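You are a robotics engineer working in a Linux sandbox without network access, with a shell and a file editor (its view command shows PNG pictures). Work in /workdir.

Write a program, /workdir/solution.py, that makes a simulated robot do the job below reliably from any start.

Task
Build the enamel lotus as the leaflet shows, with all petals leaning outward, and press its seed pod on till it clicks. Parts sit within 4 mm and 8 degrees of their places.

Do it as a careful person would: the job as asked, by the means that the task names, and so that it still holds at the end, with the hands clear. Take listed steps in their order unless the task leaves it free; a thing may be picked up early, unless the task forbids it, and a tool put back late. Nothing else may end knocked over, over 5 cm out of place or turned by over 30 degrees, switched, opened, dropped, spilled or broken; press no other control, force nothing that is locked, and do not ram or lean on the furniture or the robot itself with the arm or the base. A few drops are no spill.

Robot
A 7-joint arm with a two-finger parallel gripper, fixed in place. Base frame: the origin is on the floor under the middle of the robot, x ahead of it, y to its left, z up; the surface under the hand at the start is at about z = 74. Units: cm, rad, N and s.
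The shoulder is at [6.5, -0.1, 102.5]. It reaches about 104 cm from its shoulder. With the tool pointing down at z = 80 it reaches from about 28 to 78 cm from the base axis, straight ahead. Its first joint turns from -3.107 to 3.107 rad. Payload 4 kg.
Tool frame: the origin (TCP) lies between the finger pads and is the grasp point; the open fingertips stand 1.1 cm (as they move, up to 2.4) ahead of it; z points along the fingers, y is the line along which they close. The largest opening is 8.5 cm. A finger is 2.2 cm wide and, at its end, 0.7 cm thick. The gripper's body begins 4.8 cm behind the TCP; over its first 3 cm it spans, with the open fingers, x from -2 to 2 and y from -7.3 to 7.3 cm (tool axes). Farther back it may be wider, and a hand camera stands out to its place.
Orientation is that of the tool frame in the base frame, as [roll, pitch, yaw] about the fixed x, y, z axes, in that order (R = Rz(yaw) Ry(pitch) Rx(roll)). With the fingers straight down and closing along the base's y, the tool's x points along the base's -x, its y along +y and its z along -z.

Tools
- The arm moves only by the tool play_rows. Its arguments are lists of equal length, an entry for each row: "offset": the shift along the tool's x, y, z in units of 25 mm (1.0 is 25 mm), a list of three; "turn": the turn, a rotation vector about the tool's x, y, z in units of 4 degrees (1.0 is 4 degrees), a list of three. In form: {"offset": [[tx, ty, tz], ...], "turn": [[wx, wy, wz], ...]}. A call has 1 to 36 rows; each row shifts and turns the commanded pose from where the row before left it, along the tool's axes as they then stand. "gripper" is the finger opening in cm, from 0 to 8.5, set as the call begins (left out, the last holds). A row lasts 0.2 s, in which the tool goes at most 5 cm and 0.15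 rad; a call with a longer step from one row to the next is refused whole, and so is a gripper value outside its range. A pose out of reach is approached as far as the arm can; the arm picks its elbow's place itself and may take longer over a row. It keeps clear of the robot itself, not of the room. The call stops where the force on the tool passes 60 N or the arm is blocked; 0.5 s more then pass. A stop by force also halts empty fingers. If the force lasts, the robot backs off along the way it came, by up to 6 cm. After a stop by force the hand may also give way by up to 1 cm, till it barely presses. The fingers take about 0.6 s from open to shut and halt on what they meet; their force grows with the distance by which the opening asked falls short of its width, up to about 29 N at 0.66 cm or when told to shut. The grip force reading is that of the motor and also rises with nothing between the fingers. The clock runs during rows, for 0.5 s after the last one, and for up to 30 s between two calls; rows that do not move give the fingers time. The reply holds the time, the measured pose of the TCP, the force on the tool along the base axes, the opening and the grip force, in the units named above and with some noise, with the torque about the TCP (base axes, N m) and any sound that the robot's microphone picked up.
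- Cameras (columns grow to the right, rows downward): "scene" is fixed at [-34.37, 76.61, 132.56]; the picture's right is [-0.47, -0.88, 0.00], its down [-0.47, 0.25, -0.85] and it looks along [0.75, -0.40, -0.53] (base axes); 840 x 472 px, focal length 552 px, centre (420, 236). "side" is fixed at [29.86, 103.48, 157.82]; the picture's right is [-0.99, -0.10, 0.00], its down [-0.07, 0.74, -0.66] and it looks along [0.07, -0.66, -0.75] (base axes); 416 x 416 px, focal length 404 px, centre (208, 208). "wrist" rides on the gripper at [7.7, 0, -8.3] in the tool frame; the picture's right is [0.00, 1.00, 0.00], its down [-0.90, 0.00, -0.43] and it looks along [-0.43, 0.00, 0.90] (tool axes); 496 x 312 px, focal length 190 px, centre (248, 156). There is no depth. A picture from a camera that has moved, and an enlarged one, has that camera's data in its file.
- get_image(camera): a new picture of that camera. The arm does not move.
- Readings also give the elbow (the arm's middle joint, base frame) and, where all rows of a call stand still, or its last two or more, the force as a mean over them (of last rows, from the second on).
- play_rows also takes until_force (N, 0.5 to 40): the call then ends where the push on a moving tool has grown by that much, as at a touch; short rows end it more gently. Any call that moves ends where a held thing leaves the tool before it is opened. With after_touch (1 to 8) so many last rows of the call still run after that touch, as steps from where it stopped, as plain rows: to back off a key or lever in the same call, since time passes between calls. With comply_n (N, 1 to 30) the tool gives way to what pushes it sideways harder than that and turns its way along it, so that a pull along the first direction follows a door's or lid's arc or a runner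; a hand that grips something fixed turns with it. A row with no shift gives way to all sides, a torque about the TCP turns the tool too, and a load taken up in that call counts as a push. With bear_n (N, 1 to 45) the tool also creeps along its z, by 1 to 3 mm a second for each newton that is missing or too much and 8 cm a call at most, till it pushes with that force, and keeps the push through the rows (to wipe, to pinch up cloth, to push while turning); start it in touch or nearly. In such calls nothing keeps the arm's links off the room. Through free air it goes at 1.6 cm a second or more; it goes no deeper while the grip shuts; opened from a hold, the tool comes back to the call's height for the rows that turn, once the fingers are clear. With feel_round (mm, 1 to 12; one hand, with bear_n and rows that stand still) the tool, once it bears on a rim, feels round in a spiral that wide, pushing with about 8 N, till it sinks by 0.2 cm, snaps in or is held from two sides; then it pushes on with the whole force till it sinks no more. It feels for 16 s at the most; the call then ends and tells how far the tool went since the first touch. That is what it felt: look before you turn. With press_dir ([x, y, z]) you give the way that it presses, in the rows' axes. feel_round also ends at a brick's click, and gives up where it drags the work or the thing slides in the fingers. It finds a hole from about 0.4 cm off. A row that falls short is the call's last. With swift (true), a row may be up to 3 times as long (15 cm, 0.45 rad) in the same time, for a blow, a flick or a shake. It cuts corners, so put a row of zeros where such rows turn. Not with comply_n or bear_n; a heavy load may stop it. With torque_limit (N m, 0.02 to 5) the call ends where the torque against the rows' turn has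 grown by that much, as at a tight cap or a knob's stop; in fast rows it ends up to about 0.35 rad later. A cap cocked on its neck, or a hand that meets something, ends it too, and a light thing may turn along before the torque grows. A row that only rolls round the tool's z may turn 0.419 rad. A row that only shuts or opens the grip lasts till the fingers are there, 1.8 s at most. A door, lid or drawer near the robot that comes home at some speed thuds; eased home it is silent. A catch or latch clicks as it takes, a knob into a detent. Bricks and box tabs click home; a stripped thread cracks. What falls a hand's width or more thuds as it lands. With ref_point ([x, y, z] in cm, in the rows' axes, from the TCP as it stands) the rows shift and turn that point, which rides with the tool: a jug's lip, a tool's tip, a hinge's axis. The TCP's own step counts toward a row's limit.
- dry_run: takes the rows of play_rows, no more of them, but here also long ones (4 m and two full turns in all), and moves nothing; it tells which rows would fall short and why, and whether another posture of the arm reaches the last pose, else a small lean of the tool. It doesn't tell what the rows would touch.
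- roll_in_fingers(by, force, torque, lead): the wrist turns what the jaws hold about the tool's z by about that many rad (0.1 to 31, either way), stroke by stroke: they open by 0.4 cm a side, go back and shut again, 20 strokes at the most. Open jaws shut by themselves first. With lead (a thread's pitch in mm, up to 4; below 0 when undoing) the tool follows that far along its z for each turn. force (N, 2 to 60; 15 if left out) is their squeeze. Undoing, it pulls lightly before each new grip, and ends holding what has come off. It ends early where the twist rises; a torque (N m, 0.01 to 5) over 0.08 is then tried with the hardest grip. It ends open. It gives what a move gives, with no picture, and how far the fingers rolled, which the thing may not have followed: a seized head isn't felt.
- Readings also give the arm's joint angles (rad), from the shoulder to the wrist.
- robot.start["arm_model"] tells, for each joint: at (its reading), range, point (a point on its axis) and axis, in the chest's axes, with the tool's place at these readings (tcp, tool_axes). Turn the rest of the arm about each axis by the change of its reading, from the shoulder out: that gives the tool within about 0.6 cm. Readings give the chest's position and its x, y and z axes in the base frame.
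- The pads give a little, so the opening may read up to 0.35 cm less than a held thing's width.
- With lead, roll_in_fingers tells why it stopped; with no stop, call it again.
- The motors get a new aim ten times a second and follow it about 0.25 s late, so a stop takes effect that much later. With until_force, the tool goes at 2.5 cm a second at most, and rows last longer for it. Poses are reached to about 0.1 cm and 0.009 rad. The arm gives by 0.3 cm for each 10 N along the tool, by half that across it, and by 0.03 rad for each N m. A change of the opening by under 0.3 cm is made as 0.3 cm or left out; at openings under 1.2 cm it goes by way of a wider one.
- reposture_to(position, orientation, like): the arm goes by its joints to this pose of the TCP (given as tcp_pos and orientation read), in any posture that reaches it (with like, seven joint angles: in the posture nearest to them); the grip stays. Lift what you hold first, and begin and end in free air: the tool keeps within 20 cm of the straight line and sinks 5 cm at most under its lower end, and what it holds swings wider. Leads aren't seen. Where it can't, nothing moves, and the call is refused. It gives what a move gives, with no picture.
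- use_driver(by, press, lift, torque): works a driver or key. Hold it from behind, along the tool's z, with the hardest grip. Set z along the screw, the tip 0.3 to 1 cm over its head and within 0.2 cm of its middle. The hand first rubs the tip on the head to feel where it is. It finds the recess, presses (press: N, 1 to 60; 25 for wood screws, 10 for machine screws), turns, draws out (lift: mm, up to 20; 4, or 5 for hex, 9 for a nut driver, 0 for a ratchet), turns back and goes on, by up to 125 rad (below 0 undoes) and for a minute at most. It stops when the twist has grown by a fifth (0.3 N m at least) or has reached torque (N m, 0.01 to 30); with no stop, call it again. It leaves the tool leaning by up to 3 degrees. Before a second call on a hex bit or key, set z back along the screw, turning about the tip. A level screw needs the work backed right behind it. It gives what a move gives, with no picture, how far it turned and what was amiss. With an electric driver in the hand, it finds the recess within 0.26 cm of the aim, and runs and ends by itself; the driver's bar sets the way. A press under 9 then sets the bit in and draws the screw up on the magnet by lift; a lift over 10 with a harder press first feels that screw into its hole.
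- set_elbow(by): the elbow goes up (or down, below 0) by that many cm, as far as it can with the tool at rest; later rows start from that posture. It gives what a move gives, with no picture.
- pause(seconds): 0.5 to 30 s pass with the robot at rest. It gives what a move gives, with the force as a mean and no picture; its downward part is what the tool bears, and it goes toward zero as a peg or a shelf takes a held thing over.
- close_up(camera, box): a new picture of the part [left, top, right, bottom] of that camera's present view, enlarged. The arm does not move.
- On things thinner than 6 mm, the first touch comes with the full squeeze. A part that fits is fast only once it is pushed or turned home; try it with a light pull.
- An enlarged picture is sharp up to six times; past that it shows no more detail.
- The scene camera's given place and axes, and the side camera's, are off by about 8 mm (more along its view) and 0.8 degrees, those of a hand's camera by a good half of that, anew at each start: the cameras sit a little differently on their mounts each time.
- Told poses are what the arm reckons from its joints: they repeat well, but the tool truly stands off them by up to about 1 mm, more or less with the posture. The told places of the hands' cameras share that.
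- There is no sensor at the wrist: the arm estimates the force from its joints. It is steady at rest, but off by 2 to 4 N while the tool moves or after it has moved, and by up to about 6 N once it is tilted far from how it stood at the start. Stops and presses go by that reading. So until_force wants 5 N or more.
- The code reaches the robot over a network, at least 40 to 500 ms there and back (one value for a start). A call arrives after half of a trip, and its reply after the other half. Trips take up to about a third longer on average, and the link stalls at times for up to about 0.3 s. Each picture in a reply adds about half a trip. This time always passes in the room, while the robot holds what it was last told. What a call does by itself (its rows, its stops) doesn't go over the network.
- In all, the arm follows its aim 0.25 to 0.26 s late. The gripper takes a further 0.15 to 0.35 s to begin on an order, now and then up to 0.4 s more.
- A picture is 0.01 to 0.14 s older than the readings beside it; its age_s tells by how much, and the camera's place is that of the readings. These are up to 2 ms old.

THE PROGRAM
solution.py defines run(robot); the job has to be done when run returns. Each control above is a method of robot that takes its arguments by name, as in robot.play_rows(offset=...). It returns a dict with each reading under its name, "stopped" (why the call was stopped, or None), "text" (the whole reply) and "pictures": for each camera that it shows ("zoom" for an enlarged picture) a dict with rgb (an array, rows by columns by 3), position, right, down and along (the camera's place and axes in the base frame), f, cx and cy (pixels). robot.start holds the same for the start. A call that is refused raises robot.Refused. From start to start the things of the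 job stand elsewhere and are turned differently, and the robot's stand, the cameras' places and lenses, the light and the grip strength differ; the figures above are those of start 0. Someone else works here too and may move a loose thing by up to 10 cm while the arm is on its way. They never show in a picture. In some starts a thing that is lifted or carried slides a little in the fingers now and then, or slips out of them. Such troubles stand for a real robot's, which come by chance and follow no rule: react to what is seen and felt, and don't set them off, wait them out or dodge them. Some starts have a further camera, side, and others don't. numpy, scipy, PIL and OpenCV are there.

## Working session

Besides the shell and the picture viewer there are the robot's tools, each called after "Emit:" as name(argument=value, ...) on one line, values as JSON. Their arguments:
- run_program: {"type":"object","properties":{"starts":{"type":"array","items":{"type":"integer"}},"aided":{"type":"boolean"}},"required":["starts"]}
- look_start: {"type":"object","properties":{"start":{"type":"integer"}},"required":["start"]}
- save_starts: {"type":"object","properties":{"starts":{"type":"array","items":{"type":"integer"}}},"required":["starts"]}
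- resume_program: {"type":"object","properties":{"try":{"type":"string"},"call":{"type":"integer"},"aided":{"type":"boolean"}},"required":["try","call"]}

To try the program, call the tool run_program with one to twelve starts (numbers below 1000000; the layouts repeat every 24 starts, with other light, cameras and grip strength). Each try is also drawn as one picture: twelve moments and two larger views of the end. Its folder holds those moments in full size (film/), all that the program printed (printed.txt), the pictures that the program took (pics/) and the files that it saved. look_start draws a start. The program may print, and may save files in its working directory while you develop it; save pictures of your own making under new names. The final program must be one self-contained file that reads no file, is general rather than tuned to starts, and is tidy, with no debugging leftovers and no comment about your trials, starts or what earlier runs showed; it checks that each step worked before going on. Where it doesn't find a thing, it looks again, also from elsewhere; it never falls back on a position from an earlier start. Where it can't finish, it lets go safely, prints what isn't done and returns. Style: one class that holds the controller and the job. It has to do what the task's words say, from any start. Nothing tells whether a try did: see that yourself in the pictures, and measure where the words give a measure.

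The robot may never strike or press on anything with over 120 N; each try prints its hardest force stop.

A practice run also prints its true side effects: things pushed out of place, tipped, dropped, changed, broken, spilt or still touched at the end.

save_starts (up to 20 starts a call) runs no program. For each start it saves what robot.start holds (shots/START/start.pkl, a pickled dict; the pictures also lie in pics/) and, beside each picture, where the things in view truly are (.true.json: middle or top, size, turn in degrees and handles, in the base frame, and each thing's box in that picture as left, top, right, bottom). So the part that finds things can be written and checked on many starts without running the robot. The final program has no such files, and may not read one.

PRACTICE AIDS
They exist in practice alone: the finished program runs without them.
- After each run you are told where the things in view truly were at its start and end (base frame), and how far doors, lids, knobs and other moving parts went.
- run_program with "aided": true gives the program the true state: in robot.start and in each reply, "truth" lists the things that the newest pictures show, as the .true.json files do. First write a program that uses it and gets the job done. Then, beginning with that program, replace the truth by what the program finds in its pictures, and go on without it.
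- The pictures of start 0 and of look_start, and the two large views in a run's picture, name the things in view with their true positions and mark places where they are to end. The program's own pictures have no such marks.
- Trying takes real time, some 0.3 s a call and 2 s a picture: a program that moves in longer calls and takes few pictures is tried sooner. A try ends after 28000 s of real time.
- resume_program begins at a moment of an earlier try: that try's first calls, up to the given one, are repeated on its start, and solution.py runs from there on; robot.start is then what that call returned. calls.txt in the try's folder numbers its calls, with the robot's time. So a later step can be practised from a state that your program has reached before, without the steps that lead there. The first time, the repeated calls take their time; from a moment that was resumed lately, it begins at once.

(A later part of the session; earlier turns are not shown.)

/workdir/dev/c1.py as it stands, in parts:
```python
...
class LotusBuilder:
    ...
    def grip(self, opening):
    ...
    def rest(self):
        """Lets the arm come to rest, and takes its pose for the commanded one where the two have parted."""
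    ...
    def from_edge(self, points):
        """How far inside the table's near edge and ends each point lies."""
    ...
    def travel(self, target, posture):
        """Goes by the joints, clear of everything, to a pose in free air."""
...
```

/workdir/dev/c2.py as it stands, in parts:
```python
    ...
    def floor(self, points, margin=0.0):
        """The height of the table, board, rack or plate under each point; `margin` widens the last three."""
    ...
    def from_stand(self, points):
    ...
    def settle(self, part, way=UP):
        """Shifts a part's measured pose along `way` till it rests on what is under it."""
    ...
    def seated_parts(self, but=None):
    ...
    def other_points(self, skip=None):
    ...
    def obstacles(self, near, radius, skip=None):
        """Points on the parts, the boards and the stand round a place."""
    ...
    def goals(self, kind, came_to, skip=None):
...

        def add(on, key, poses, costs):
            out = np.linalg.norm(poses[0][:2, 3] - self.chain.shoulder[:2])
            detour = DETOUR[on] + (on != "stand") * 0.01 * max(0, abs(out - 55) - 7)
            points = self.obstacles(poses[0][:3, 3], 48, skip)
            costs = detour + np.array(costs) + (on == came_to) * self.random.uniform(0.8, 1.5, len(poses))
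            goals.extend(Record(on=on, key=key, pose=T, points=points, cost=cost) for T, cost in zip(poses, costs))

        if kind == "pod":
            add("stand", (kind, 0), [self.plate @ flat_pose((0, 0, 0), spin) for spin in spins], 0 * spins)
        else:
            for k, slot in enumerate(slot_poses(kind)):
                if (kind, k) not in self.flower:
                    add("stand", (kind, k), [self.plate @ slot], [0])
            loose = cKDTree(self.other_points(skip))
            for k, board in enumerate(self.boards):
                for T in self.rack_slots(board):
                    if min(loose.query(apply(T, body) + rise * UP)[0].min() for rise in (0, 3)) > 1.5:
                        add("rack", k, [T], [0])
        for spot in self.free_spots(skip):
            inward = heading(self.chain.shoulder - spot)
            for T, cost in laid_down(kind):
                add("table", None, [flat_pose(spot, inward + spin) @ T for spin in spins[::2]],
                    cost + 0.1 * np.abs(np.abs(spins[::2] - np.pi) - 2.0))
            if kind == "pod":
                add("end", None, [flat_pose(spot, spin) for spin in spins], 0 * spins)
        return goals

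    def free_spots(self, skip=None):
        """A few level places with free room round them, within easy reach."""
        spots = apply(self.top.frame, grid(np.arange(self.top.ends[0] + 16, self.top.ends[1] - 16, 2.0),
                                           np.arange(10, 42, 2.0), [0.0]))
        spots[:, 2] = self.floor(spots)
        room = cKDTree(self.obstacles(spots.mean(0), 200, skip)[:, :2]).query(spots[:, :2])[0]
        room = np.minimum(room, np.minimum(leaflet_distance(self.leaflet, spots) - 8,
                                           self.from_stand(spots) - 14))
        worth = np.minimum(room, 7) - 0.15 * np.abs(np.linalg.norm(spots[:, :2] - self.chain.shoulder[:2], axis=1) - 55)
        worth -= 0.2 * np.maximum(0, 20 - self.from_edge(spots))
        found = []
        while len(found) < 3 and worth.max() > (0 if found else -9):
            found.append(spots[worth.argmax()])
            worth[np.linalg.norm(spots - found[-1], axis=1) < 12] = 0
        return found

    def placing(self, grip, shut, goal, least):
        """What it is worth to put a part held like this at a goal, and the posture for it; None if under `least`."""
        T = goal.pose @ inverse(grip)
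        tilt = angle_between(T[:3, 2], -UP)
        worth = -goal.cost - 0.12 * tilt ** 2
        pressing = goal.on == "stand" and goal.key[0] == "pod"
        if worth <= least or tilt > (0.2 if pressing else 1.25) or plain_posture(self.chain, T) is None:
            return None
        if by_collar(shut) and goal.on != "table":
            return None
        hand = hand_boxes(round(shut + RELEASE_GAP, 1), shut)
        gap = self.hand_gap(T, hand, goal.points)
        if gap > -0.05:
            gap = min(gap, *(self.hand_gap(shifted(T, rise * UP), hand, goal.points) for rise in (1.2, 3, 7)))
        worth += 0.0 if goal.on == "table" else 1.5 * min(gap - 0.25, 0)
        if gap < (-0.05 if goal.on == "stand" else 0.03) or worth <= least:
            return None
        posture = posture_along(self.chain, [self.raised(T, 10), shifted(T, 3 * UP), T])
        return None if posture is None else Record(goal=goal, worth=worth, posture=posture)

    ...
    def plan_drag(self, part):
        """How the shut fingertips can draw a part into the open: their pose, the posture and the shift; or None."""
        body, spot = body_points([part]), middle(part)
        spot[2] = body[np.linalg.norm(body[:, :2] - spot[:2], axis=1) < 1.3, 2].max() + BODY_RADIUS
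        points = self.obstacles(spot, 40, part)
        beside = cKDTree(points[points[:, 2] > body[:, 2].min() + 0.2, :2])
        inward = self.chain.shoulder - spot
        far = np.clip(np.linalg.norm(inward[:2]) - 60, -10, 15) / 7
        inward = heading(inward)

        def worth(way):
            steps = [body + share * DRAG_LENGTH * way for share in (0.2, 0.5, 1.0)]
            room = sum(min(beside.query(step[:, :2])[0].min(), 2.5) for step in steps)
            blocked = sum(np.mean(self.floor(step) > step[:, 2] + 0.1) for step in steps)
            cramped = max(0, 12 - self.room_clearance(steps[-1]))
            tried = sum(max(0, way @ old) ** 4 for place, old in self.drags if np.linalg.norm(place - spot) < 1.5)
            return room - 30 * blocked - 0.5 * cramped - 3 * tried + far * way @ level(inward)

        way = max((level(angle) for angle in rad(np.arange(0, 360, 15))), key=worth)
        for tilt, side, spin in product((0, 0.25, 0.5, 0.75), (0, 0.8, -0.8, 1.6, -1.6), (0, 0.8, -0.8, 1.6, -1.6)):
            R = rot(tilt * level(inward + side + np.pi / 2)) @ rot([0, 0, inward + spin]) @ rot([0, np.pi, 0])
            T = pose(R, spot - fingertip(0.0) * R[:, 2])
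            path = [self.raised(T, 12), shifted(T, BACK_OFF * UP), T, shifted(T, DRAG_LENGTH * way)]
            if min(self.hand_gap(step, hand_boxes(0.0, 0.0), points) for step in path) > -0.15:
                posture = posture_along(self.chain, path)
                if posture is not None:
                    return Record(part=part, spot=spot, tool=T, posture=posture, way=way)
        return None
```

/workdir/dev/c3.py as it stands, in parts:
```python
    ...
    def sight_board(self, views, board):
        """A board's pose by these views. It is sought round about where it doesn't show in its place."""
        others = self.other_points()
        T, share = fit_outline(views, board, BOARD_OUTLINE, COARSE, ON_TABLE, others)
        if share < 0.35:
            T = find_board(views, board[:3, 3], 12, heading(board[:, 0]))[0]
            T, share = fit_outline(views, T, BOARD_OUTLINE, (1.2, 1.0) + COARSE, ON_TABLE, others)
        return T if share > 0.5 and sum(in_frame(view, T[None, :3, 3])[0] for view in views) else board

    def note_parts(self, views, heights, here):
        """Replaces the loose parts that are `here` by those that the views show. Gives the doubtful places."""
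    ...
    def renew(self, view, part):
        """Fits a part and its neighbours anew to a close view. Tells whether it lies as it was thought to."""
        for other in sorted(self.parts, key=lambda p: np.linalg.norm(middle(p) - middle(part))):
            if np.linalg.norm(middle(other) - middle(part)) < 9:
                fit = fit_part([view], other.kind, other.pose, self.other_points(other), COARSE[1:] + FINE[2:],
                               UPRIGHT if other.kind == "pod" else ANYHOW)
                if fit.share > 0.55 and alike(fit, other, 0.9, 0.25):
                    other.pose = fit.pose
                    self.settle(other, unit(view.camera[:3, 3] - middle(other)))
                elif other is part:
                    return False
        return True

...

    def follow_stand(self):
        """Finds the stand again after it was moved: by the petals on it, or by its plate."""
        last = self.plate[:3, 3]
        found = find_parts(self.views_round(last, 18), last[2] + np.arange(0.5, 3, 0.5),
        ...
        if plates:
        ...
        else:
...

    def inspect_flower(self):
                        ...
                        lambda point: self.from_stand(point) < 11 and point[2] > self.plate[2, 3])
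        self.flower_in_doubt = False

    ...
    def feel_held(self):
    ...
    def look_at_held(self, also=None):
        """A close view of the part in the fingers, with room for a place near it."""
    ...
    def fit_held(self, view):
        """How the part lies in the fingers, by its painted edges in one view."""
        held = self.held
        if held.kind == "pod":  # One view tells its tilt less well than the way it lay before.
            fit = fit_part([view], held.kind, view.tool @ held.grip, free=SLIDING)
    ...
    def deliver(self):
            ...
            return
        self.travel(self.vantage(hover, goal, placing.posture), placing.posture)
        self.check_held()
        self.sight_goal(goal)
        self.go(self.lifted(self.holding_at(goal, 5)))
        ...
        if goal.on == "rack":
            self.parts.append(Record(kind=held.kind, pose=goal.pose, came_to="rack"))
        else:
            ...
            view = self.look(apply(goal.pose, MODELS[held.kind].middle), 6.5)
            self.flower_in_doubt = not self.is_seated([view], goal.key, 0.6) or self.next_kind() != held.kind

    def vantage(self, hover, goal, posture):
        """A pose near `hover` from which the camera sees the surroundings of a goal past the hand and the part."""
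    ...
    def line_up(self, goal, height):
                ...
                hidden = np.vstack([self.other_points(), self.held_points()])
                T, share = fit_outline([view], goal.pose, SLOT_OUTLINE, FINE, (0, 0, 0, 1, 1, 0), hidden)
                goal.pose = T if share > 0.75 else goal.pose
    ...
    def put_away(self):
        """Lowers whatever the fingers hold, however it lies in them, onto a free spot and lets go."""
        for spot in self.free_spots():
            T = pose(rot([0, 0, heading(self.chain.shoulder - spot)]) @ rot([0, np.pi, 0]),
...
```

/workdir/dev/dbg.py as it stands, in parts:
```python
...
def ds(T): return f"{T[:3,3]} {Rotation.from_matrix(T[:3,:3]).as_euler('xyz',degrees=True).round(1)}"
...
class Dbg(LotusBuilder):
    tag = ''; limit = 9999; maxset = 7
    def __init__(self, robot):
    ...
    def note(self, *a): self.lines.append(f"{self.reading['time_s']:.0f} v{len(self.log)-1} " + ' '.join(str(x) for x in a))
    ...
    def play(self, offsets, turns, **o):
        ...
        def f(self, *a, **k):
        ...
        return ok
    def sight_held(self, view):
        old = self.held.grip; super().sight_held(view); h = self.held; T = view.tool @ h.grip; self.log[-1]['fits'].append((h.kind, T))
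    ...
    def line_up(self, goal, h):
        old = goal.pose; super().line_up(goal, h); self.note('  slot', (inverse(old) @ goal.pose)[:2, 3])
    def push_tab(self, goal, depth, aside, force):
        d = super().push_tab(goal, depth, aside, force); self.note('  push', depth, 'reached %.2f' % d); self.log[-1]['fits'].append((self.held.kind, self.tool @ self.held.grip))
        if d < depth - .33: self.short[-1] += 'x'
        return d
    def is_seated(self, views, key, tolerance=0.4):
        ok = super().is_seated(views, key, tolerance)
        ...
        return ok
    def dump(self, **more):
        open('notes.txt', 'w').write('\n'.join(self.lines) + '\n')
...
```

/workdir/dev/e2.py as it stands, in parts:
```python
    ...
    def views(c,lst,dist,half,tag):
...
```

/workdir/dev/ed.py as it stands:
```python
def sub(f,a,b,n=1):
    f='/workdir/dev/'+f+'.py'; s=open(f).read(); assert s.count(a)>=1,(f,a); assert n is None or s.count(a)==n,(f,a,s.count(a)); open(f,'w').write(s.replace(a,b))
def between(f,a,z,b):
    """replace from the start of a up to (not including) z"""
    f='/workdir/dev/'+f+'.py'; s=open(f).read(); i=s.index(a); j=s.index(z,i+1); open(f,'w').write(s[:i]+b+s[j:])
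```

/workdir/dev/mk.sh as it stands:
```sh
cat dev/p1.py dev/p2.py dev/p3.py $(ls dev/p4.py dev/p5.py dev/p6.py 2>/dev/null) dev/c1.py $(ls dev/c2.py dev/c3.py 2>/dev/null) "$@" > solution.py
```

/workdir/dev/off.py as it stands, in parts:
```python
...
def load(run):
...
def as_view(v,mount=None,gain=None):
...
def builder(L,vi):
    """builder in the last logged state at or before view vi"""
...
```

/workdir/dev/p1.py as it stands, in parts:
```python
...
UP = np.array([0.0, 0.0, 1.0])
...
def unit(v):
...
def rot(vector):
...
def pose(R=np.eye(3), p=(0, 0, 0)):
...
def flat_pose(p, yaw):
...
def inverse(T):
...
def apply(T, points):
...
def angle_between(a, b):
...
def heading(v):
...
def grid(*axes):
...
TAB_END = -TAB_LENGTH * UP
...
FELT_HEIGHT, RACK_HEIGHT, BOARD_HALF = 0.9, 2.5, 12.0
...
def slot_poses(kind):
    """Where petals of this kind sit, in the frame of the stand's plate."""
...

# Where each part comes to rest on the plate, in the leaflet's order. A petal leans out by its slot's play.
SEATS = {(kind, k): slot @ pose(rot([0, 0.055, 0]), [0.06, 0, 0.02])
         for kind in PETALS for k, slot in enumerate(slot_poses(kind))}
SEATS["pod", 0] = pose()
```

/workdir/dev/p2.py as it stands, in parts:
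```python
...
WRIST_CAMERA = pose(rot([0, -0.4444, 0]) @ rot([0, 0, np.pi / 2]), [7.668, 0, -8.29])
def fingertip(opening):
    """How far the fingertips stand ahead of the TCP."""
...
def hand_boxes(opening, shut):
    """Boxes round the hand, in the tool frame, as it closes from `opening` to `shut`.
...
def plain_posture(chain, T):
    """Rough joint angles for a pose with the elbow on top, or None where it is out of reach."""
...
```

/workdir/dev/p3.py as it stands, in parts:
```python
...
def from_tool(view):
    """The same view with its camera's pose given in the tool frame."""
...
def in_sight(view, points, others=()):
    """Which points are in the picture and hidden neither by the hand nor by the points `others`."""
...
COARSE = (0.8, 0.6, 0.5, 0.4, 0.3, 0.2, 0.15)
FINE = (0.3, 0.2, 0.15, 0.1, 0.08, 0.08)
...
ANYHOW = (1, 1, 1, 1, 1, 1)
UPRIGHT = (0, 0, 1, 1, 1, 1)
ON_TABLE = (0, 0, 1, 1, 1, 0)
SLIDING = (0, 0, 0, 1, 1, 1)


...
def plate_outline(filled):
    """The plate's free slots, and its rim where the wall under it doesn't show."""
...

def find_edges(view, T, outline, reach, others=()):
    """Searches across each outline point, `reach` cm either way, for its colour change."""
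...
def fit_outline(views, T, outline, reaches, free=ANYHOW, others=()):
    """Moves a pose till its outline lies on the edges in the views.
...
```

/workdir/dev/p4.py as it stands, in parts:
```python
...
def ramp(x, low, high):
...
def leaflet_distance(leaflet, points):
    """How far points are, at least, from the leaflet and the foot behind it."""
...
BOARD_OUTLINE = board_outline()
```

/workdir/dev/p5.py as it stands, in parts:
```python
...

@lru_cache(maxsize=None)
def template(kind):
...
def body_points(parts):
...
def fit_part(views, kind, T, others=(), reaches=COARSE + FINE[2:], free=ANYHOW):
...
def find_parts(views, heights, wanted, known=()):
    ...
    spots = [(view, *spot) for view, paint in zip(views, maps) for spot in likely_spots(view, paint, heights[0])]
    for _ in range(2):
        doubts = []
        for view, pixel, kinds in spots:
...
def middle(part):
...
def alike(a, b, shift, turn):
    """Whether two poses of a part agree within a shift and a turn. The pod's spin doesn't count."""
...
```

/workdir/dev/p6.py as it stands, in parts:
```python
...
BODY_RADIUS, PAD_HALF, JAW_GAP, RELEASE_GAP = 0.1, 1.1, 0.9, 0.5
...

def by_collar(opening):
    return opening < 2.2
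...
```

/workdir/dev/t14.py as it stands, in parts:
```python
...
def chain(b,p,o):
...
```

```bash
cd /workdir; export OMP_NUM_THREADS=1; cat > /tmp/e.py <<'E'
exec(open('dev/ed.py').read())
sub('p1','''# Where each part comes to rest on the plate, in the leaflet's order. A petal leans out by its slot's play.
SEATS = {(kind, k): slot @ pose(rot([0, 0.055, 0]), [0.06, 0, 0.02])
         for kind in PETALS for k, slot in enumerate(slot_poses(kind))}''','''# A petal leans out by its slot's play.
SAG = pose(rot([0, 0.055, 0]), [0.06, 0, 0.02])
# Where each part comes to rest on the plate, in the leaflet's order.
SEATS = {(kind, k): slot @ SAG for kind in PETALS for k, slot in enumerate(slot_poses(kind))}''')
sub('p3','''SLIDING = (0, 0, 0, 1, 1, 1)
''','''SHIFTING = (0, 0, 0, 1, 1, 0)
SLIDING = (0, 0, 0, 1, 1, 1)
PIVOTING = (0, 1, 0, 1, 1, 1)
''')
between('p6','def by_collar','@lru_cache','''def in_plain_view(kind, grip, shut):
    """Whether the camera can measure a part held like this: a petal not by its collar, nor edge on."""
    if kind == "pod":
        return True
    sight = unit(WRIST_CAMERA[:3, 3] - apply(grip, PETALS[kind].middle))
    return shut > 2.2 and abs(sight @ grip[:3, :3] @ PETALS[kind].blade[:3, 2]) > 0.4


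''')
# planner
sub('c2','''        def add(on, key, poses, costs):''','''        def add(on, key, poses, costs):''')
sub('c2','goals.extend(Record(on=on, key=key, pose=T, points=points, cost=cost) for T, cost in zip(poses, costs))',
 'goals.extend(Record(kind=kind, on=on, key=key, pose=T, points=points, cost=cost)\n                         for T, cost in zip(poses, costs))')
sub('c2','''        for spot in self.free_spots(skip):''','''        for spot, cramped in self.free_spots(skip):''')
sub('c2','''cost + 0.1 * np.abs(np.abs(spins[::2] - np.pi) - 2.0))''','''cost + cramped + 0.1 * np.abs(np.abs(spins[::2] - np.pi) - 2.0))''')
sub('c2','''for spin in spins], 0 * spins)
        return goals''','''for spin in spins], cramped + 0 * spins)
        return goals''')
between('c2','    def free_spots','    def placing','''    def free_spots(self, skip=None):
        """A few level places within easy reach, each with a cost for the room that it lacks round it."""
        spots = apply(self.top.frame, grid(np.arange(self.top.ends[0] + 16, self.top.ends[1] - 16, 1.0),
                                           np.arange(10, 44, 1.0), [0.0]))
        spots[:, 2] = self.floor(spots)
        points = self.obstacles(spots.mean(0), 200, skip)
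        room = [cKDTree(points[points[:, 2] > self.table + height, :2]).query(spots[:, :2])[0] + spare
                for height, spare in ((0, 2.0 * (spots[:, 2] > self.table)), (FELT_HEIGHT, 0))]
        room = np.min([*room, leaflet_distance(self.leaflet, spots) - 8, self.from_stand(spots) - 12], axis=0)
        room[spots[:, 2] > self.table + FELT_HEIGHT + 0.1] = 0
        out = np.linalg.norm(spots[:, :2] - self.chain.shoulder[:2], axis=1)
        worth = np.minimum(room, 7) - 0.1 * np.abs(out - 55) - 0.3 * np.maximum(0, out - 70)
        worth -= 0.15 * np.maximum(0, 20 - self.from_edge(spots))
        found = []
        while len(found) < 3 and (not found or worth.max() > 2):
            k = worth.argmax()
            found.append((spots[k], 0.5 * max(0, 6 - room[k])))
            worth[np.linalg.norm(spots - spots[k], axis=1) < 12] = 0
        return found

''')
between('c2','''        pressing = goal.on''','''        hand = hand_boxes(round(shut + RELEASE_GAP''','''        if goal.on in ("stand", "rack"):
            steepness = unit((T @ WRIST_CAMERA)[:3, 3] - goal.pose[:3, 3])[2]
            worth -= 0.6 * ramp(steepness, 0.7, 0.45)
            if steepness < 0.45 or (goal.kind == "pod" and tilt > 0.2) or not in_plain_view(goal.kind, grip, shut):
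                return None
        if worth <= least or tilt > 1.25 or plain_posture(self.chain, T) is None:
            return None
''')
sub('c2','''        spot[2] = body[np''','''        if self.from_stand(spot) < 11 and spot[2] > self.plate[2, 3]:
            return None
        spot[2] = body[np''')
sub('c3','''        for spot in self.free_spots():''','''        for spot, _ in self.free_spots():''')
# renew
between('c3','''                fit = fit_part([view], other.kind''','''                elif other is part:''','''                fit, free = (fit_part([view], other.kind, other.pose, self.other_points(other), COARSE[1:] + FINE[2:],
                                      freedom) for freedom in (ON_TABLE, UPRIGHT if other.kind == "pod" else ANYHOW))
                if free.share > fit.share + 0.2:  # One view tells height and tilt less well than three did.
                    fit = free
                    self.settle(fit, unit(view.camera[:3, 3] - middle(fit)))
                if free.share > 0.5 and alike(fit, other, 0.9, 0.25):
                    other.pose = fit.pose
''')
# flower
between('c3','    def is_seated','    def follow_stand','''    def sits(self, part, key, play=0.35):
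        """Whether a part, as measured, is down in this seat and leans as it should."""
        seat = Record(kind=key[0], pose=self.plate @ SEATS[key])
        return part.kind == seat.kind and alike(part, seat, 1.2, 0.25) and abs(part.pose[2, 3] - seat.pose[2, 3]) < play

    def find_seated(self, views, key, play=0.35):
        """The part that the views show in this seat, or None."""
        others = body_points(self.parts + self.seated_parts(but=key))
        fit = fit_part(views, key[0], self.plate @ SEATS[key], others, COARSE[2:] + FINE[2:])
        return fit if fit.share > 0.45 and self.sits(fit, key, play) else None

    def sight_stand(self, views, hidden):
        """Corrects the plate's pose by these views. Tells whether the stand is where it was, as far as they show."""
        free = np.array([(self.plate @ SEATS[key])[:3, 3] for key in SEATS if key not in self.flower] + [UP])
        slots = np.any([in_sight(view, free, hidden) for view in views], axis=0).sum()
        outline = plate_outline(self.flower)
        if sum(points_in_sight(view, self.plate, outline, hidden) for view in views) < 25:
            return True
        plate, share = fit_outline(views, self.plate, outline, FINE, ON_TABLE if slots > 3 else SHIFTING, hidden)
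        if share > 0.5:
            self.plate = plate
        return share > 0.5 or any(self.find_seated(views, key, 0.6) for key in sorted(self.flower))

''')
between('c3','''        for _ in range(2):
            self.flower = {key''','''        self.flower_in_doubt = False''','''        seats = [key for key in SEATS if key[0] in PETALS or self.clicked]
        for _ in range(2):
            seated = {key: part for key in seats if (part := self.find_seated(views, key))}
            self.flower = set(seated)
        self.note_parts(views, self.plate[2, 3] + np.arange(0.3, 8, 0.6),
                        lambda point: self.from_stand(point) < 11 and point[2] > self.plate[2, 3])
        seated.update({key: part for key in seats for part in self.parts if self.sits(part, key)})
        self.parts = [part for part in self.parts if not any(self.sits(part, key) for key in seats)]
        self.flower = set(seated)
        turns = [heading(apply(inverse(self.plate @ flat_pose((0, 0, 0), heading(SEATS[key][:, 0]))), middle(part)))
                 for key, part in seated.items() if key[0] in PETALS]
        if len(turns) > 2:
            self.plate = self.plate @ flat_pose((0, 0, 0), np.mean(turns))
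        self.sight_stand(views, self.other_points())
''')
sub('p3','''def find_edges(''','''def points_in_sight(view, T, outline, others):
    return int(in_sight(view, apply(T, outline(apply(inverse(T), view.camera[:3, 3]))[0]), others).sum())


def find_edges(''')
# held
between('c3','''        held = self.held
        if held.kind == "pod":  # One view''','''    def sight_held''','''        held, view = self.held, from_tool(view)
        pads = (fingertip(held.shut) - 0.5) * UP
        best = Record(share=0.0)
        for slide, pitch in product(((0, 0, 0), (0, 0, 0.8), (0.8, 0, 0), (-0.8, 0, 0)),
                                    (0, 0.3, -0.3, 0.6, -0.6, 1.0, -1.0, 1.5, -1.5)):
            R = rot([0, pitch, 0])
            fit = fit_part([view], held.kind, pose(R, pads - R @ pads + slide) @ held.grip,
                           free=PIVOTING if held.kind == "pod" else ANYHOW)
            best = max(best, fit, key=lambda candidate: candidate.share)
            if best.share > 0.7 or (best.share > 0.55 and pitch < 0):
                break
        if best.share < (0.4 if held.kind == "pod" else 0.5):
            raise RuntimeError("the part in the fingers can't be made out")
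        if held.kind == "pod":  # One view tells its tilt less well than the way it lay before.
            fit = fit_part([view], held.kind, held.grip, free=SLIDING)
            return fit.pose if fit.share > best.share - 0.12 else best.pose
        return best.pose

    def check_held(self):
        """Looks how the part lies in the fingers, where the camera can tell."""
        self.feel_held()
        if in_plain_view(self.held.kind, self.held.grip, self.held.shut):
            self.sight_held(self.look_at_held())

''')
sub('c3','''        self.travel(self.vantage(hover, goal, placing.posture), placing.posture)
        self.check_held()
''','''        planned = Record(kind=held.kind, pose=held.grip)
        self.travel(self.vantage(hover, goal, placing.posture), placing.posture)
        self.check_held()
        if not alike(planned, Record(kind=held.kind, pose=held.grip), 1.0, 0.25):
            raise RuntimeError("the part has slid in the fingers")
''')
sub('c3','pose=goal.pose, came_to="rack"','pose=goal.pose @ SAG, came_to="rack"')
sub('c3','not self.is_seated([view], goal.key, 0.6)','not self.find_seated([view], goal.key, 0.6)')
sub('c3','''            if share < 0.35:
                self.held.setbacks += 1
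                raise RuntimeError("the rack is not where it was")
            goal.pose, self.boards[goal.key] = T @ inverse(board) @ goal.pose, T
''','''            if points_in_sight(view, board, BOARD_OUTLINE, hidden) < 40:
                return
            if share < 0.35:
                self.held.setbacks += 1
                raise RuntimeError("the rack is not where it was")
            goal.pose, self.boards[goal.key] = T @ inverse(board) @ goal.pose, T
''')
sub('c3','FINE, (0, 0, 0, 1, 1, 0), hidden)','FINE, SHIFTING, hidden)')
between('dbg','    def is_seated','    def dump','''    def find_seated(self, views, key, play=0.35):
        ok = super().find_seated(views, key, play)
        if key in self.flower or ok:
            seat = self.plate @ SEATS[key]; fit = ok or fit_part(views, key[0], seat, body_points(self.parts + self.seated_parts(but=key)), COARSE[2:] + FINE[2:])
            l = f"{key} {bool(ok)} {fit.share:.2f} {ds(inverse(seat) @ fit.pose)}"
            if not any(l in x for x in self.lines[-12:]): self.note('  seated', l)
        return ok
''')
sub('dbg','''        d = super().push_tab(goal, depth, aside, force); self.note('  push', depth, 'reached %.2f' % d);''','''        r = (self.tool @ self.held.grip) if depth < 1 else None
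        if depth < 1: self.rest(); r = (apply(inverse(goal.pose) @ self.tool @ self.held.grip, TAB_END) - aside @ goal.pose[:3, :3])[:2]
        d = super().push_tab(goal, depth, aside, force); self.note('  push', round(depth, 2), 'res', r, 'reached %.2f' % d); self.log[-1]['goal'] = goal.pose;''')
sub('dbg','''self.note('  slot',''','''self.log[-1]['goal'] = goal.pose; self.note('  slot',''')
E
python /tmp/e.py; grep -n "by_collar\|is_seated" dev/[pc]?.py dev/dbg.py; cat > dev/t18.py <<'E'
exec(open('dev/off.py').read())
for run in ('021_start8','021_start0','021_start7','021_start3'):
    L=load('runs/'+run); last=-9
    for i,r in enumerate(L['views']):
        if r['fits'] and r['fits'][-1][0]=='pod' and r['tag']!='fetch':
            if i>last+2 or L['views'][i-1]['tag']=='fetch': b=builder(L,i); b.held.views=[]
            last=i; v=as_view(r); old=b.held.grip; t=time.time()
            try: g=b.fit_held(v)
            except RuntimeError as e: print(run,i,e); continue
            b.held.grip=g; f=fit_part([from_tool(v)],'pod',g,(),FINE[-2:],SLIDING); p=fit_part([from_tool(v)],'pod',g,free=PIVOTING)
            print(run,i,r['tag'],'%.2f %.2f'%(f.share,p.share),(g-old)[:3,3],'%.1f'%np.degrees(angle_between(g[:3,2],old[:3,2])),'piv %.1f'%np.degrees(angle_between(g[:3,2],p.pose[:3,2])),'%.1fs'%(time.time()-t))
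E
python dev/t18.py
```

```text
021_start8 170 deliver 0.58 0.68 [-0.06  0.05  0.22] 0.0 piv 2.6 0.5s
021_start8 175 deliver 0.64 0.72 [-0.04 -0.01 -0.02] 0.0 piv 1.0 0.3s
021_start8 176 set_down 0.62 0.72 [-0.   -0.01  0.  ] 0.0 piv 6.0 0.3s
021_start8 177 set_down 0.63 0.70 [ 0.01 -0.   -0.01] 0.0 piv 5.1 0.5s
021_start8 183 deliver 0.71 0.73 [ 0.01 -0.02 -0.09] 0.0 piv 0.8 0.3s
021_start8 184 deliver 0.63 0.62 [-0.01  0.01  0.01] 0.0 piv 0.9 0.5s
021_start8 186 press_on 0.54 0.61 [-0.01 -0.01  0.02] 0.0 piv 1.4 0.5s
021_start8 187 press_on 0.53 0.62 [-0.03 -0.01  0.04] 0.0 piv 1.4 0.5s
021_start8 188 press_on 0.70 0.70 [ 0.84  0.02 -0.29] 12.2 piv 0.0 0.3s
021_start8 189 press_on 0.71 0.72 [ 0.03 -0.01 -0.03] 0.0 piv 0.4 0.3s
021_start0 165 deliver 0.53 0.54 [ 0.06 -0.01  0.12] 0.0 piv 7.9 0.1s
021_start0 166 set_down 0.55 0.60 [-0.   -0.01 -0.  ] 0.0 piv 6.0 0.1s
021_start0 167 set_down 0.58 0.62 [-0.23  0.01  0.2 ] 0.0 piv 4.3 0.1s
021_start0 169 deliver 0.65 0.62 [ 0.09  0.04 -0.13] 0.0 piv 0.0 0.5s
021_start0 170 deliver 0.75 0.73 [ 0.01 -0.01 -0.02] 0.0 piv 0.4 0.3s
021_start0 172 press_on 0.75 0.74 [ 0.01  0.01 -0.01] 0.0 piv 0.4 0.3s
021_start0 173 press_on 0.72 0.72 [-0.02  0.    0.02] 0.0 piv 0.6 0.3s
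021_start7 182 deliver 0.53 0.53 [-0.06  0.01  0.18] 0.0 piv 9.0 1.3s
021_start7 183 set_down 0.63 0.59 [ 0.07 -0.01 -0.12] 0.0 piv 2.6 0.1s
021_start7 184 set_down 0.54 0.60 [-0.09 -0.01  0.12] 0.0 piv 3.1 0.1s
021_start7 189 deliver 0.65 0.66 [-0.15  0.    0.15] 0.0 piv 1.4 0.2s
021_start7 190 set_down 0.54 0.54 [ 0.02  0.01 -0.08] 0.0 piv 0.7 0.1s
021_start7 191 set_down 0.46 0.50 [ 0.15  0.01 -0.11] 0.0 piv 2.0 1.5s
021_start7 193 deliver 0.72 0.76 [ 0.03 -0.01 -0.2 ] 0.0 piv 0.3 0.5s
021_start7 194 deliver 0.69 0.70 [-0.04  0.    0.06] 0.0 piv 0.3 0.7s
021_start7 196 press_on 0.65 0.66 [ 0.01 -0.01 -0.01] 0.0 piv 0.3 0.5s
021_start7 197 press_on 0.64 0.67 [ 0.05  0.01 -0.06] 0.0 piv 0.3 0.5s
021_start3 290 deliver 0.60 0.67 [ 0.09  0.06 -0.33] 0.0 piv 5.0 0.5s
021_start3 291 set_down 0.60 0.66 [-0.02  0.    0.03] 0.0 piv 4.6 0.5s
021_start3 292 set_down 0.60 0.69 [-0.01 -0.    0.01] 0.0 piv 5.1 0.5s
021_start3 298 deliver 0.73 0.73 [0.04 0.   0.09] 3.2 piv 0.0 0.3s
021_start3 303 deliver 0.56 0.60 [-0.2   0.04  0.19] 0.0 piv 1.7 0.1s
021_start3 304 set_down 0.55 0.57 [ 0.07  0.   -0.18] 0.0 piv 1.5 0.1s
021_start3 305 set_down 0.55 0.57 [-0.04 -0.01  0.03] 0.0 piv 0.2 0.1s
021_start3 307 deliver 0.78 0.78 [ 0.11 -0.01 -0.09] 0.0 piv 0.1 0.3s
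021_start3 308 deliver 0.67 0.67 [-0.01  0.    0.  ] 0.0 piv 0.4 0.6s
021_start3 310 press_on 0.73 0.73 [ 0.04 -0.   -0.04] 0.0 piv 0.3 0.3s
021_start3 311 press_on 0.77 0.77 [ 0.02  0.   -0.02] 0.0 piv 0.2 0.3s
```

```bash
cd /workdir; export OMP_NUM_THREADS=1; cat dev/t7.py
```

```text
exec(open('dev/off.py').read())
A=pickle.load(open('dev/parts.pkl','rb'))
def rundir(n): return f'runs/015_start{n}' if n<10 else f'runs/016_start{n}'
def world(n):
    L=load(rundir(n)); b=LotusBuilder(Record(start=L['start'])); b.top,b.leaflet,b.plate,b.boards=L['top'],L['leaflet'],L['plate'],L['boards']; b.table=b.plate[2,3]-7.8
    b.parts=A[n]
    for p in b.parts:
        p.came_to=None; p.pose=p.pose@pose(rot([0,rad(1.1)*(p.kind!='pod'),0])); b.settle(p)
    return b
if __name__=='__main__':
  for n in [int(a) for a in sys.argv[1:]] or range(20):
    if n==6 : continue
    b=world(n); o=[]; t0=time.time()
    for kind in MODELS:
        for _ in range(16):
            P=[p for p in b.parts if p.kind==kind]
            if not P: break
            pl=b.plan(P)
            if not pl and len(b.drags)<4:
                d=next(filter(None,map(b.plan_drag,P)),None)
                if d: o.append('DRAG%s%d/%d'%(d.spot[:2].round(),np.degrees(heading(d.way)),np.degrees(angle_between(d.tool[:3,2],-UP)))); b.drags.append((d.spot,d.way)); d.part.pose=shifted(d.part.pose,DRAG_LENGTH*d.way); b.settle(d.part); continue
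            if not pl: o.append('NONE'+str([middle(p).round(0) for p in P])); b.parts=[p for p in b.parts if p.kind!=kind]; break
            g=pl.grasp; p=g.part; z=(inverse(g.grip))[:3,2]
            o.append('%s%s%s%d/%.1f'%(kind[0],pl.goal.on[0].upper(),'c' if g.shut<2 else '',np.degrees(angle_between(g.tool[:3,2],-UP)),g.worth))
            if pl.goal.on=='stand': b.flower.add(pl.goal.key); b.parts=[q for q in b.parts if q is not p]
            else: p.pose=pl.goal.pose if pl.goal.on!='table' else flat_pose(middle(Record(kind=kind,pose=pl.goal.pose)),heading(pl.goal.pose[:3,1])-np.pi/2)@laid_down(kind)[0][0]; w=body_points([p]); p.pose=shifted(p.pose,-(pl.goal.on=='table')*((w[:,2]-b.floor(w)).min()-.1)*UP); p.came_to=pl.goal.on
    print(n,' '.join(o),'%.0fs'%(time.time()-t0),flush=True)
```

```bash
cd /workdir; export OMP_NUM_THREADS=1; (timeout 560 python dev/t7.py 0 1 2 3 4 5 7 8 9 10 > /tmp/a.txt 2>&1 &) ; timeout 560 python dev/t7.py 11 12 13 14 15 16 17 18 19 > /tmp/b.txt 2>&1; sleep 15; cat /tmp/a.txt /tmp/b.txt | sed 's/\/[-0-9.]* / /g'
```

```text
0 lS14 lTc3 lS1 lTc33 lS1 lTc30 lS1 lTc9 lS21 sS8 sS2 sT10 sR0 sS0 sTc43 sR0 sS0 sTc19 sR0 sS0 pE13 pS0 30s
1 lS3 lS11 lS15 lS2 lR14 lS0 sS53 sR41 sS0 sR15 sS0 sTc30 sR0 sS0 DRAG[57. 14.]-120 sR20 sS0 pE27 pS0 31s
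2 lS24 lS16 lS3 lS14 lTc39 lS21 sS20 sT3 sS21 sR44 sS0 sT8 sR0 sS0 sTc17 sR0 sS0 pT25 pE27 pS0 32s
3 lS9 lS9 lS5 lS7 lTc22 lR18 lS0 sS6 sT2 sR14 sS0 sTc34 sR0 sS0 sT0 sR0 sS0 DRAG[79. 16.]0 sT27 sT0 sR0 sS0 pE31 pS0 38s
4 lS1 lS13 lS1 lS9 lR2 lS0 sR3 sS0 sR9 sS0 sT11 sR0 sS0 sTc12 sR0 sS0 sTc4 sR0 sS0 pE12 pS0 32s
5 lS2 lS5 lS13 lS13 lR2 lS0 sS19 sR27 sS0 sR4 sS0 sTc2 sR0 sS0 sTc29 sR0 sS0 pE14 pS0 32s
7 lS9 lS5 lR11 lS0 lTc3 lS1 lTc18 lS21 sS22 sS18 sR3 sS0 sTc32 sR0 sS0 DRAG[60.  1.]-120 sR12 sS0 pT12 pE27 pS0 31s
8 lS11 lS11 lS6 lT38 lS1 lTc21 lS11 sR5 sS0 sR20 sS0 sTc7 sR0 sS0 sTc5 sR0 sS0 DRAG[ 72. -16.]-30 sTc13 sR0 sS0 pE20 pS0 34s
9 lS2 lS7 lS14 lS22 lR14 lS0 sS23 sS46 sR24 sS0 sT26 sR0 sS0 sTc2 sR0 sS0 pE22 pS0 35s
11 lS4 lS14 lS5 lS21 lTc46 lS31 sR2 sS0 sTc9 sS50 sTc18 sR0 sS0 DRAG[73.  8.]-59 sTc17 sR0 sS0 DRAG[57.  7.]-105 sR4 sS0 pE20 pS0 28s
12 lS8 lS2 lS13 lTc50 lS1 lTc13 lR1 lS0 sS2 sS38 sT10 sR0 sS0 sTc14 sR0 sS0 DRAG[71. 20.]0 sT16 sR0 sS0 pT11 pT1 pT1 pE27 pS0 36s
13 lS2 lS15 lS22 lTc7 lS1 lTc32 lR1 lS0 sR3 sS0 sR2 sS0 sTc15 sR0 sS0 sT9 sR0 sS0 sT5 sR0 sS0 pE31 pS0 30s
14 lS1 lS3 lS11 lS4 lTc25 lS21 sT17 sTc22 sS21 sT0 sS50 sTc19 sT0 sR0 sS0 sTc30 sT0 sR0 sS0 DRAG[58.  6.]-120 sR2 sS0 pE5 pS0 32s
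15 lS7 lS9 lS24 lS11 lS9 sS17 sS10 sR36 sS0 sT5 sR0 sS0 sTc19 sR0 sS0 pE15 pS0 27s
16 lS36 lS22 lS2 lTc5 lS1 lTc22 lS21 sS13 sT1 sS21 sT7 sR0 sS0 sTc2 sR0 sS0 DRAG[71. 31.]14 sTc9 sR0 sS0 pE29 pS0 33s
17 lS1 lS22 lTc16 lS11 lTc27 lS11 lTc3 lR18 lS0 sS16 sS10 sR1 sS0 sTc20 sT0 sR0 sS0 DRAG[ 50. -30.]-75 sTc7 sT0 sR0 sS0 pE32 pS0 32s
18 lS10 lS6 lS14 lS9 lTc9 lS31 sS2 sS29 sR4 sS0 sTc31 sR0 sS0 sTc8 sR0 sS0 pE29 pS0 29s
19 lS7 lS3 lS33 lS36 lTc3 lS21 sS11 sS4 sT21 sT15 sT17 sR0 sS0 sT0 sT0 sR0 sS0 sT0 sR0 sS0 pT27 pE29 pS0 40s
```

```bash
cd /workdir; sed -i 's/maxset = 7/maxset = 14/' dev/dbg.py; sh dev/mk.sh dev/dbg.py; python -c "import ast;ast.parse(open('solution.py').read())"; df -h /workdir | tail -1; du -sh runs
```

```text
/dev/vda        252G  4.1G   78G   5% /
2.5G	runs
```

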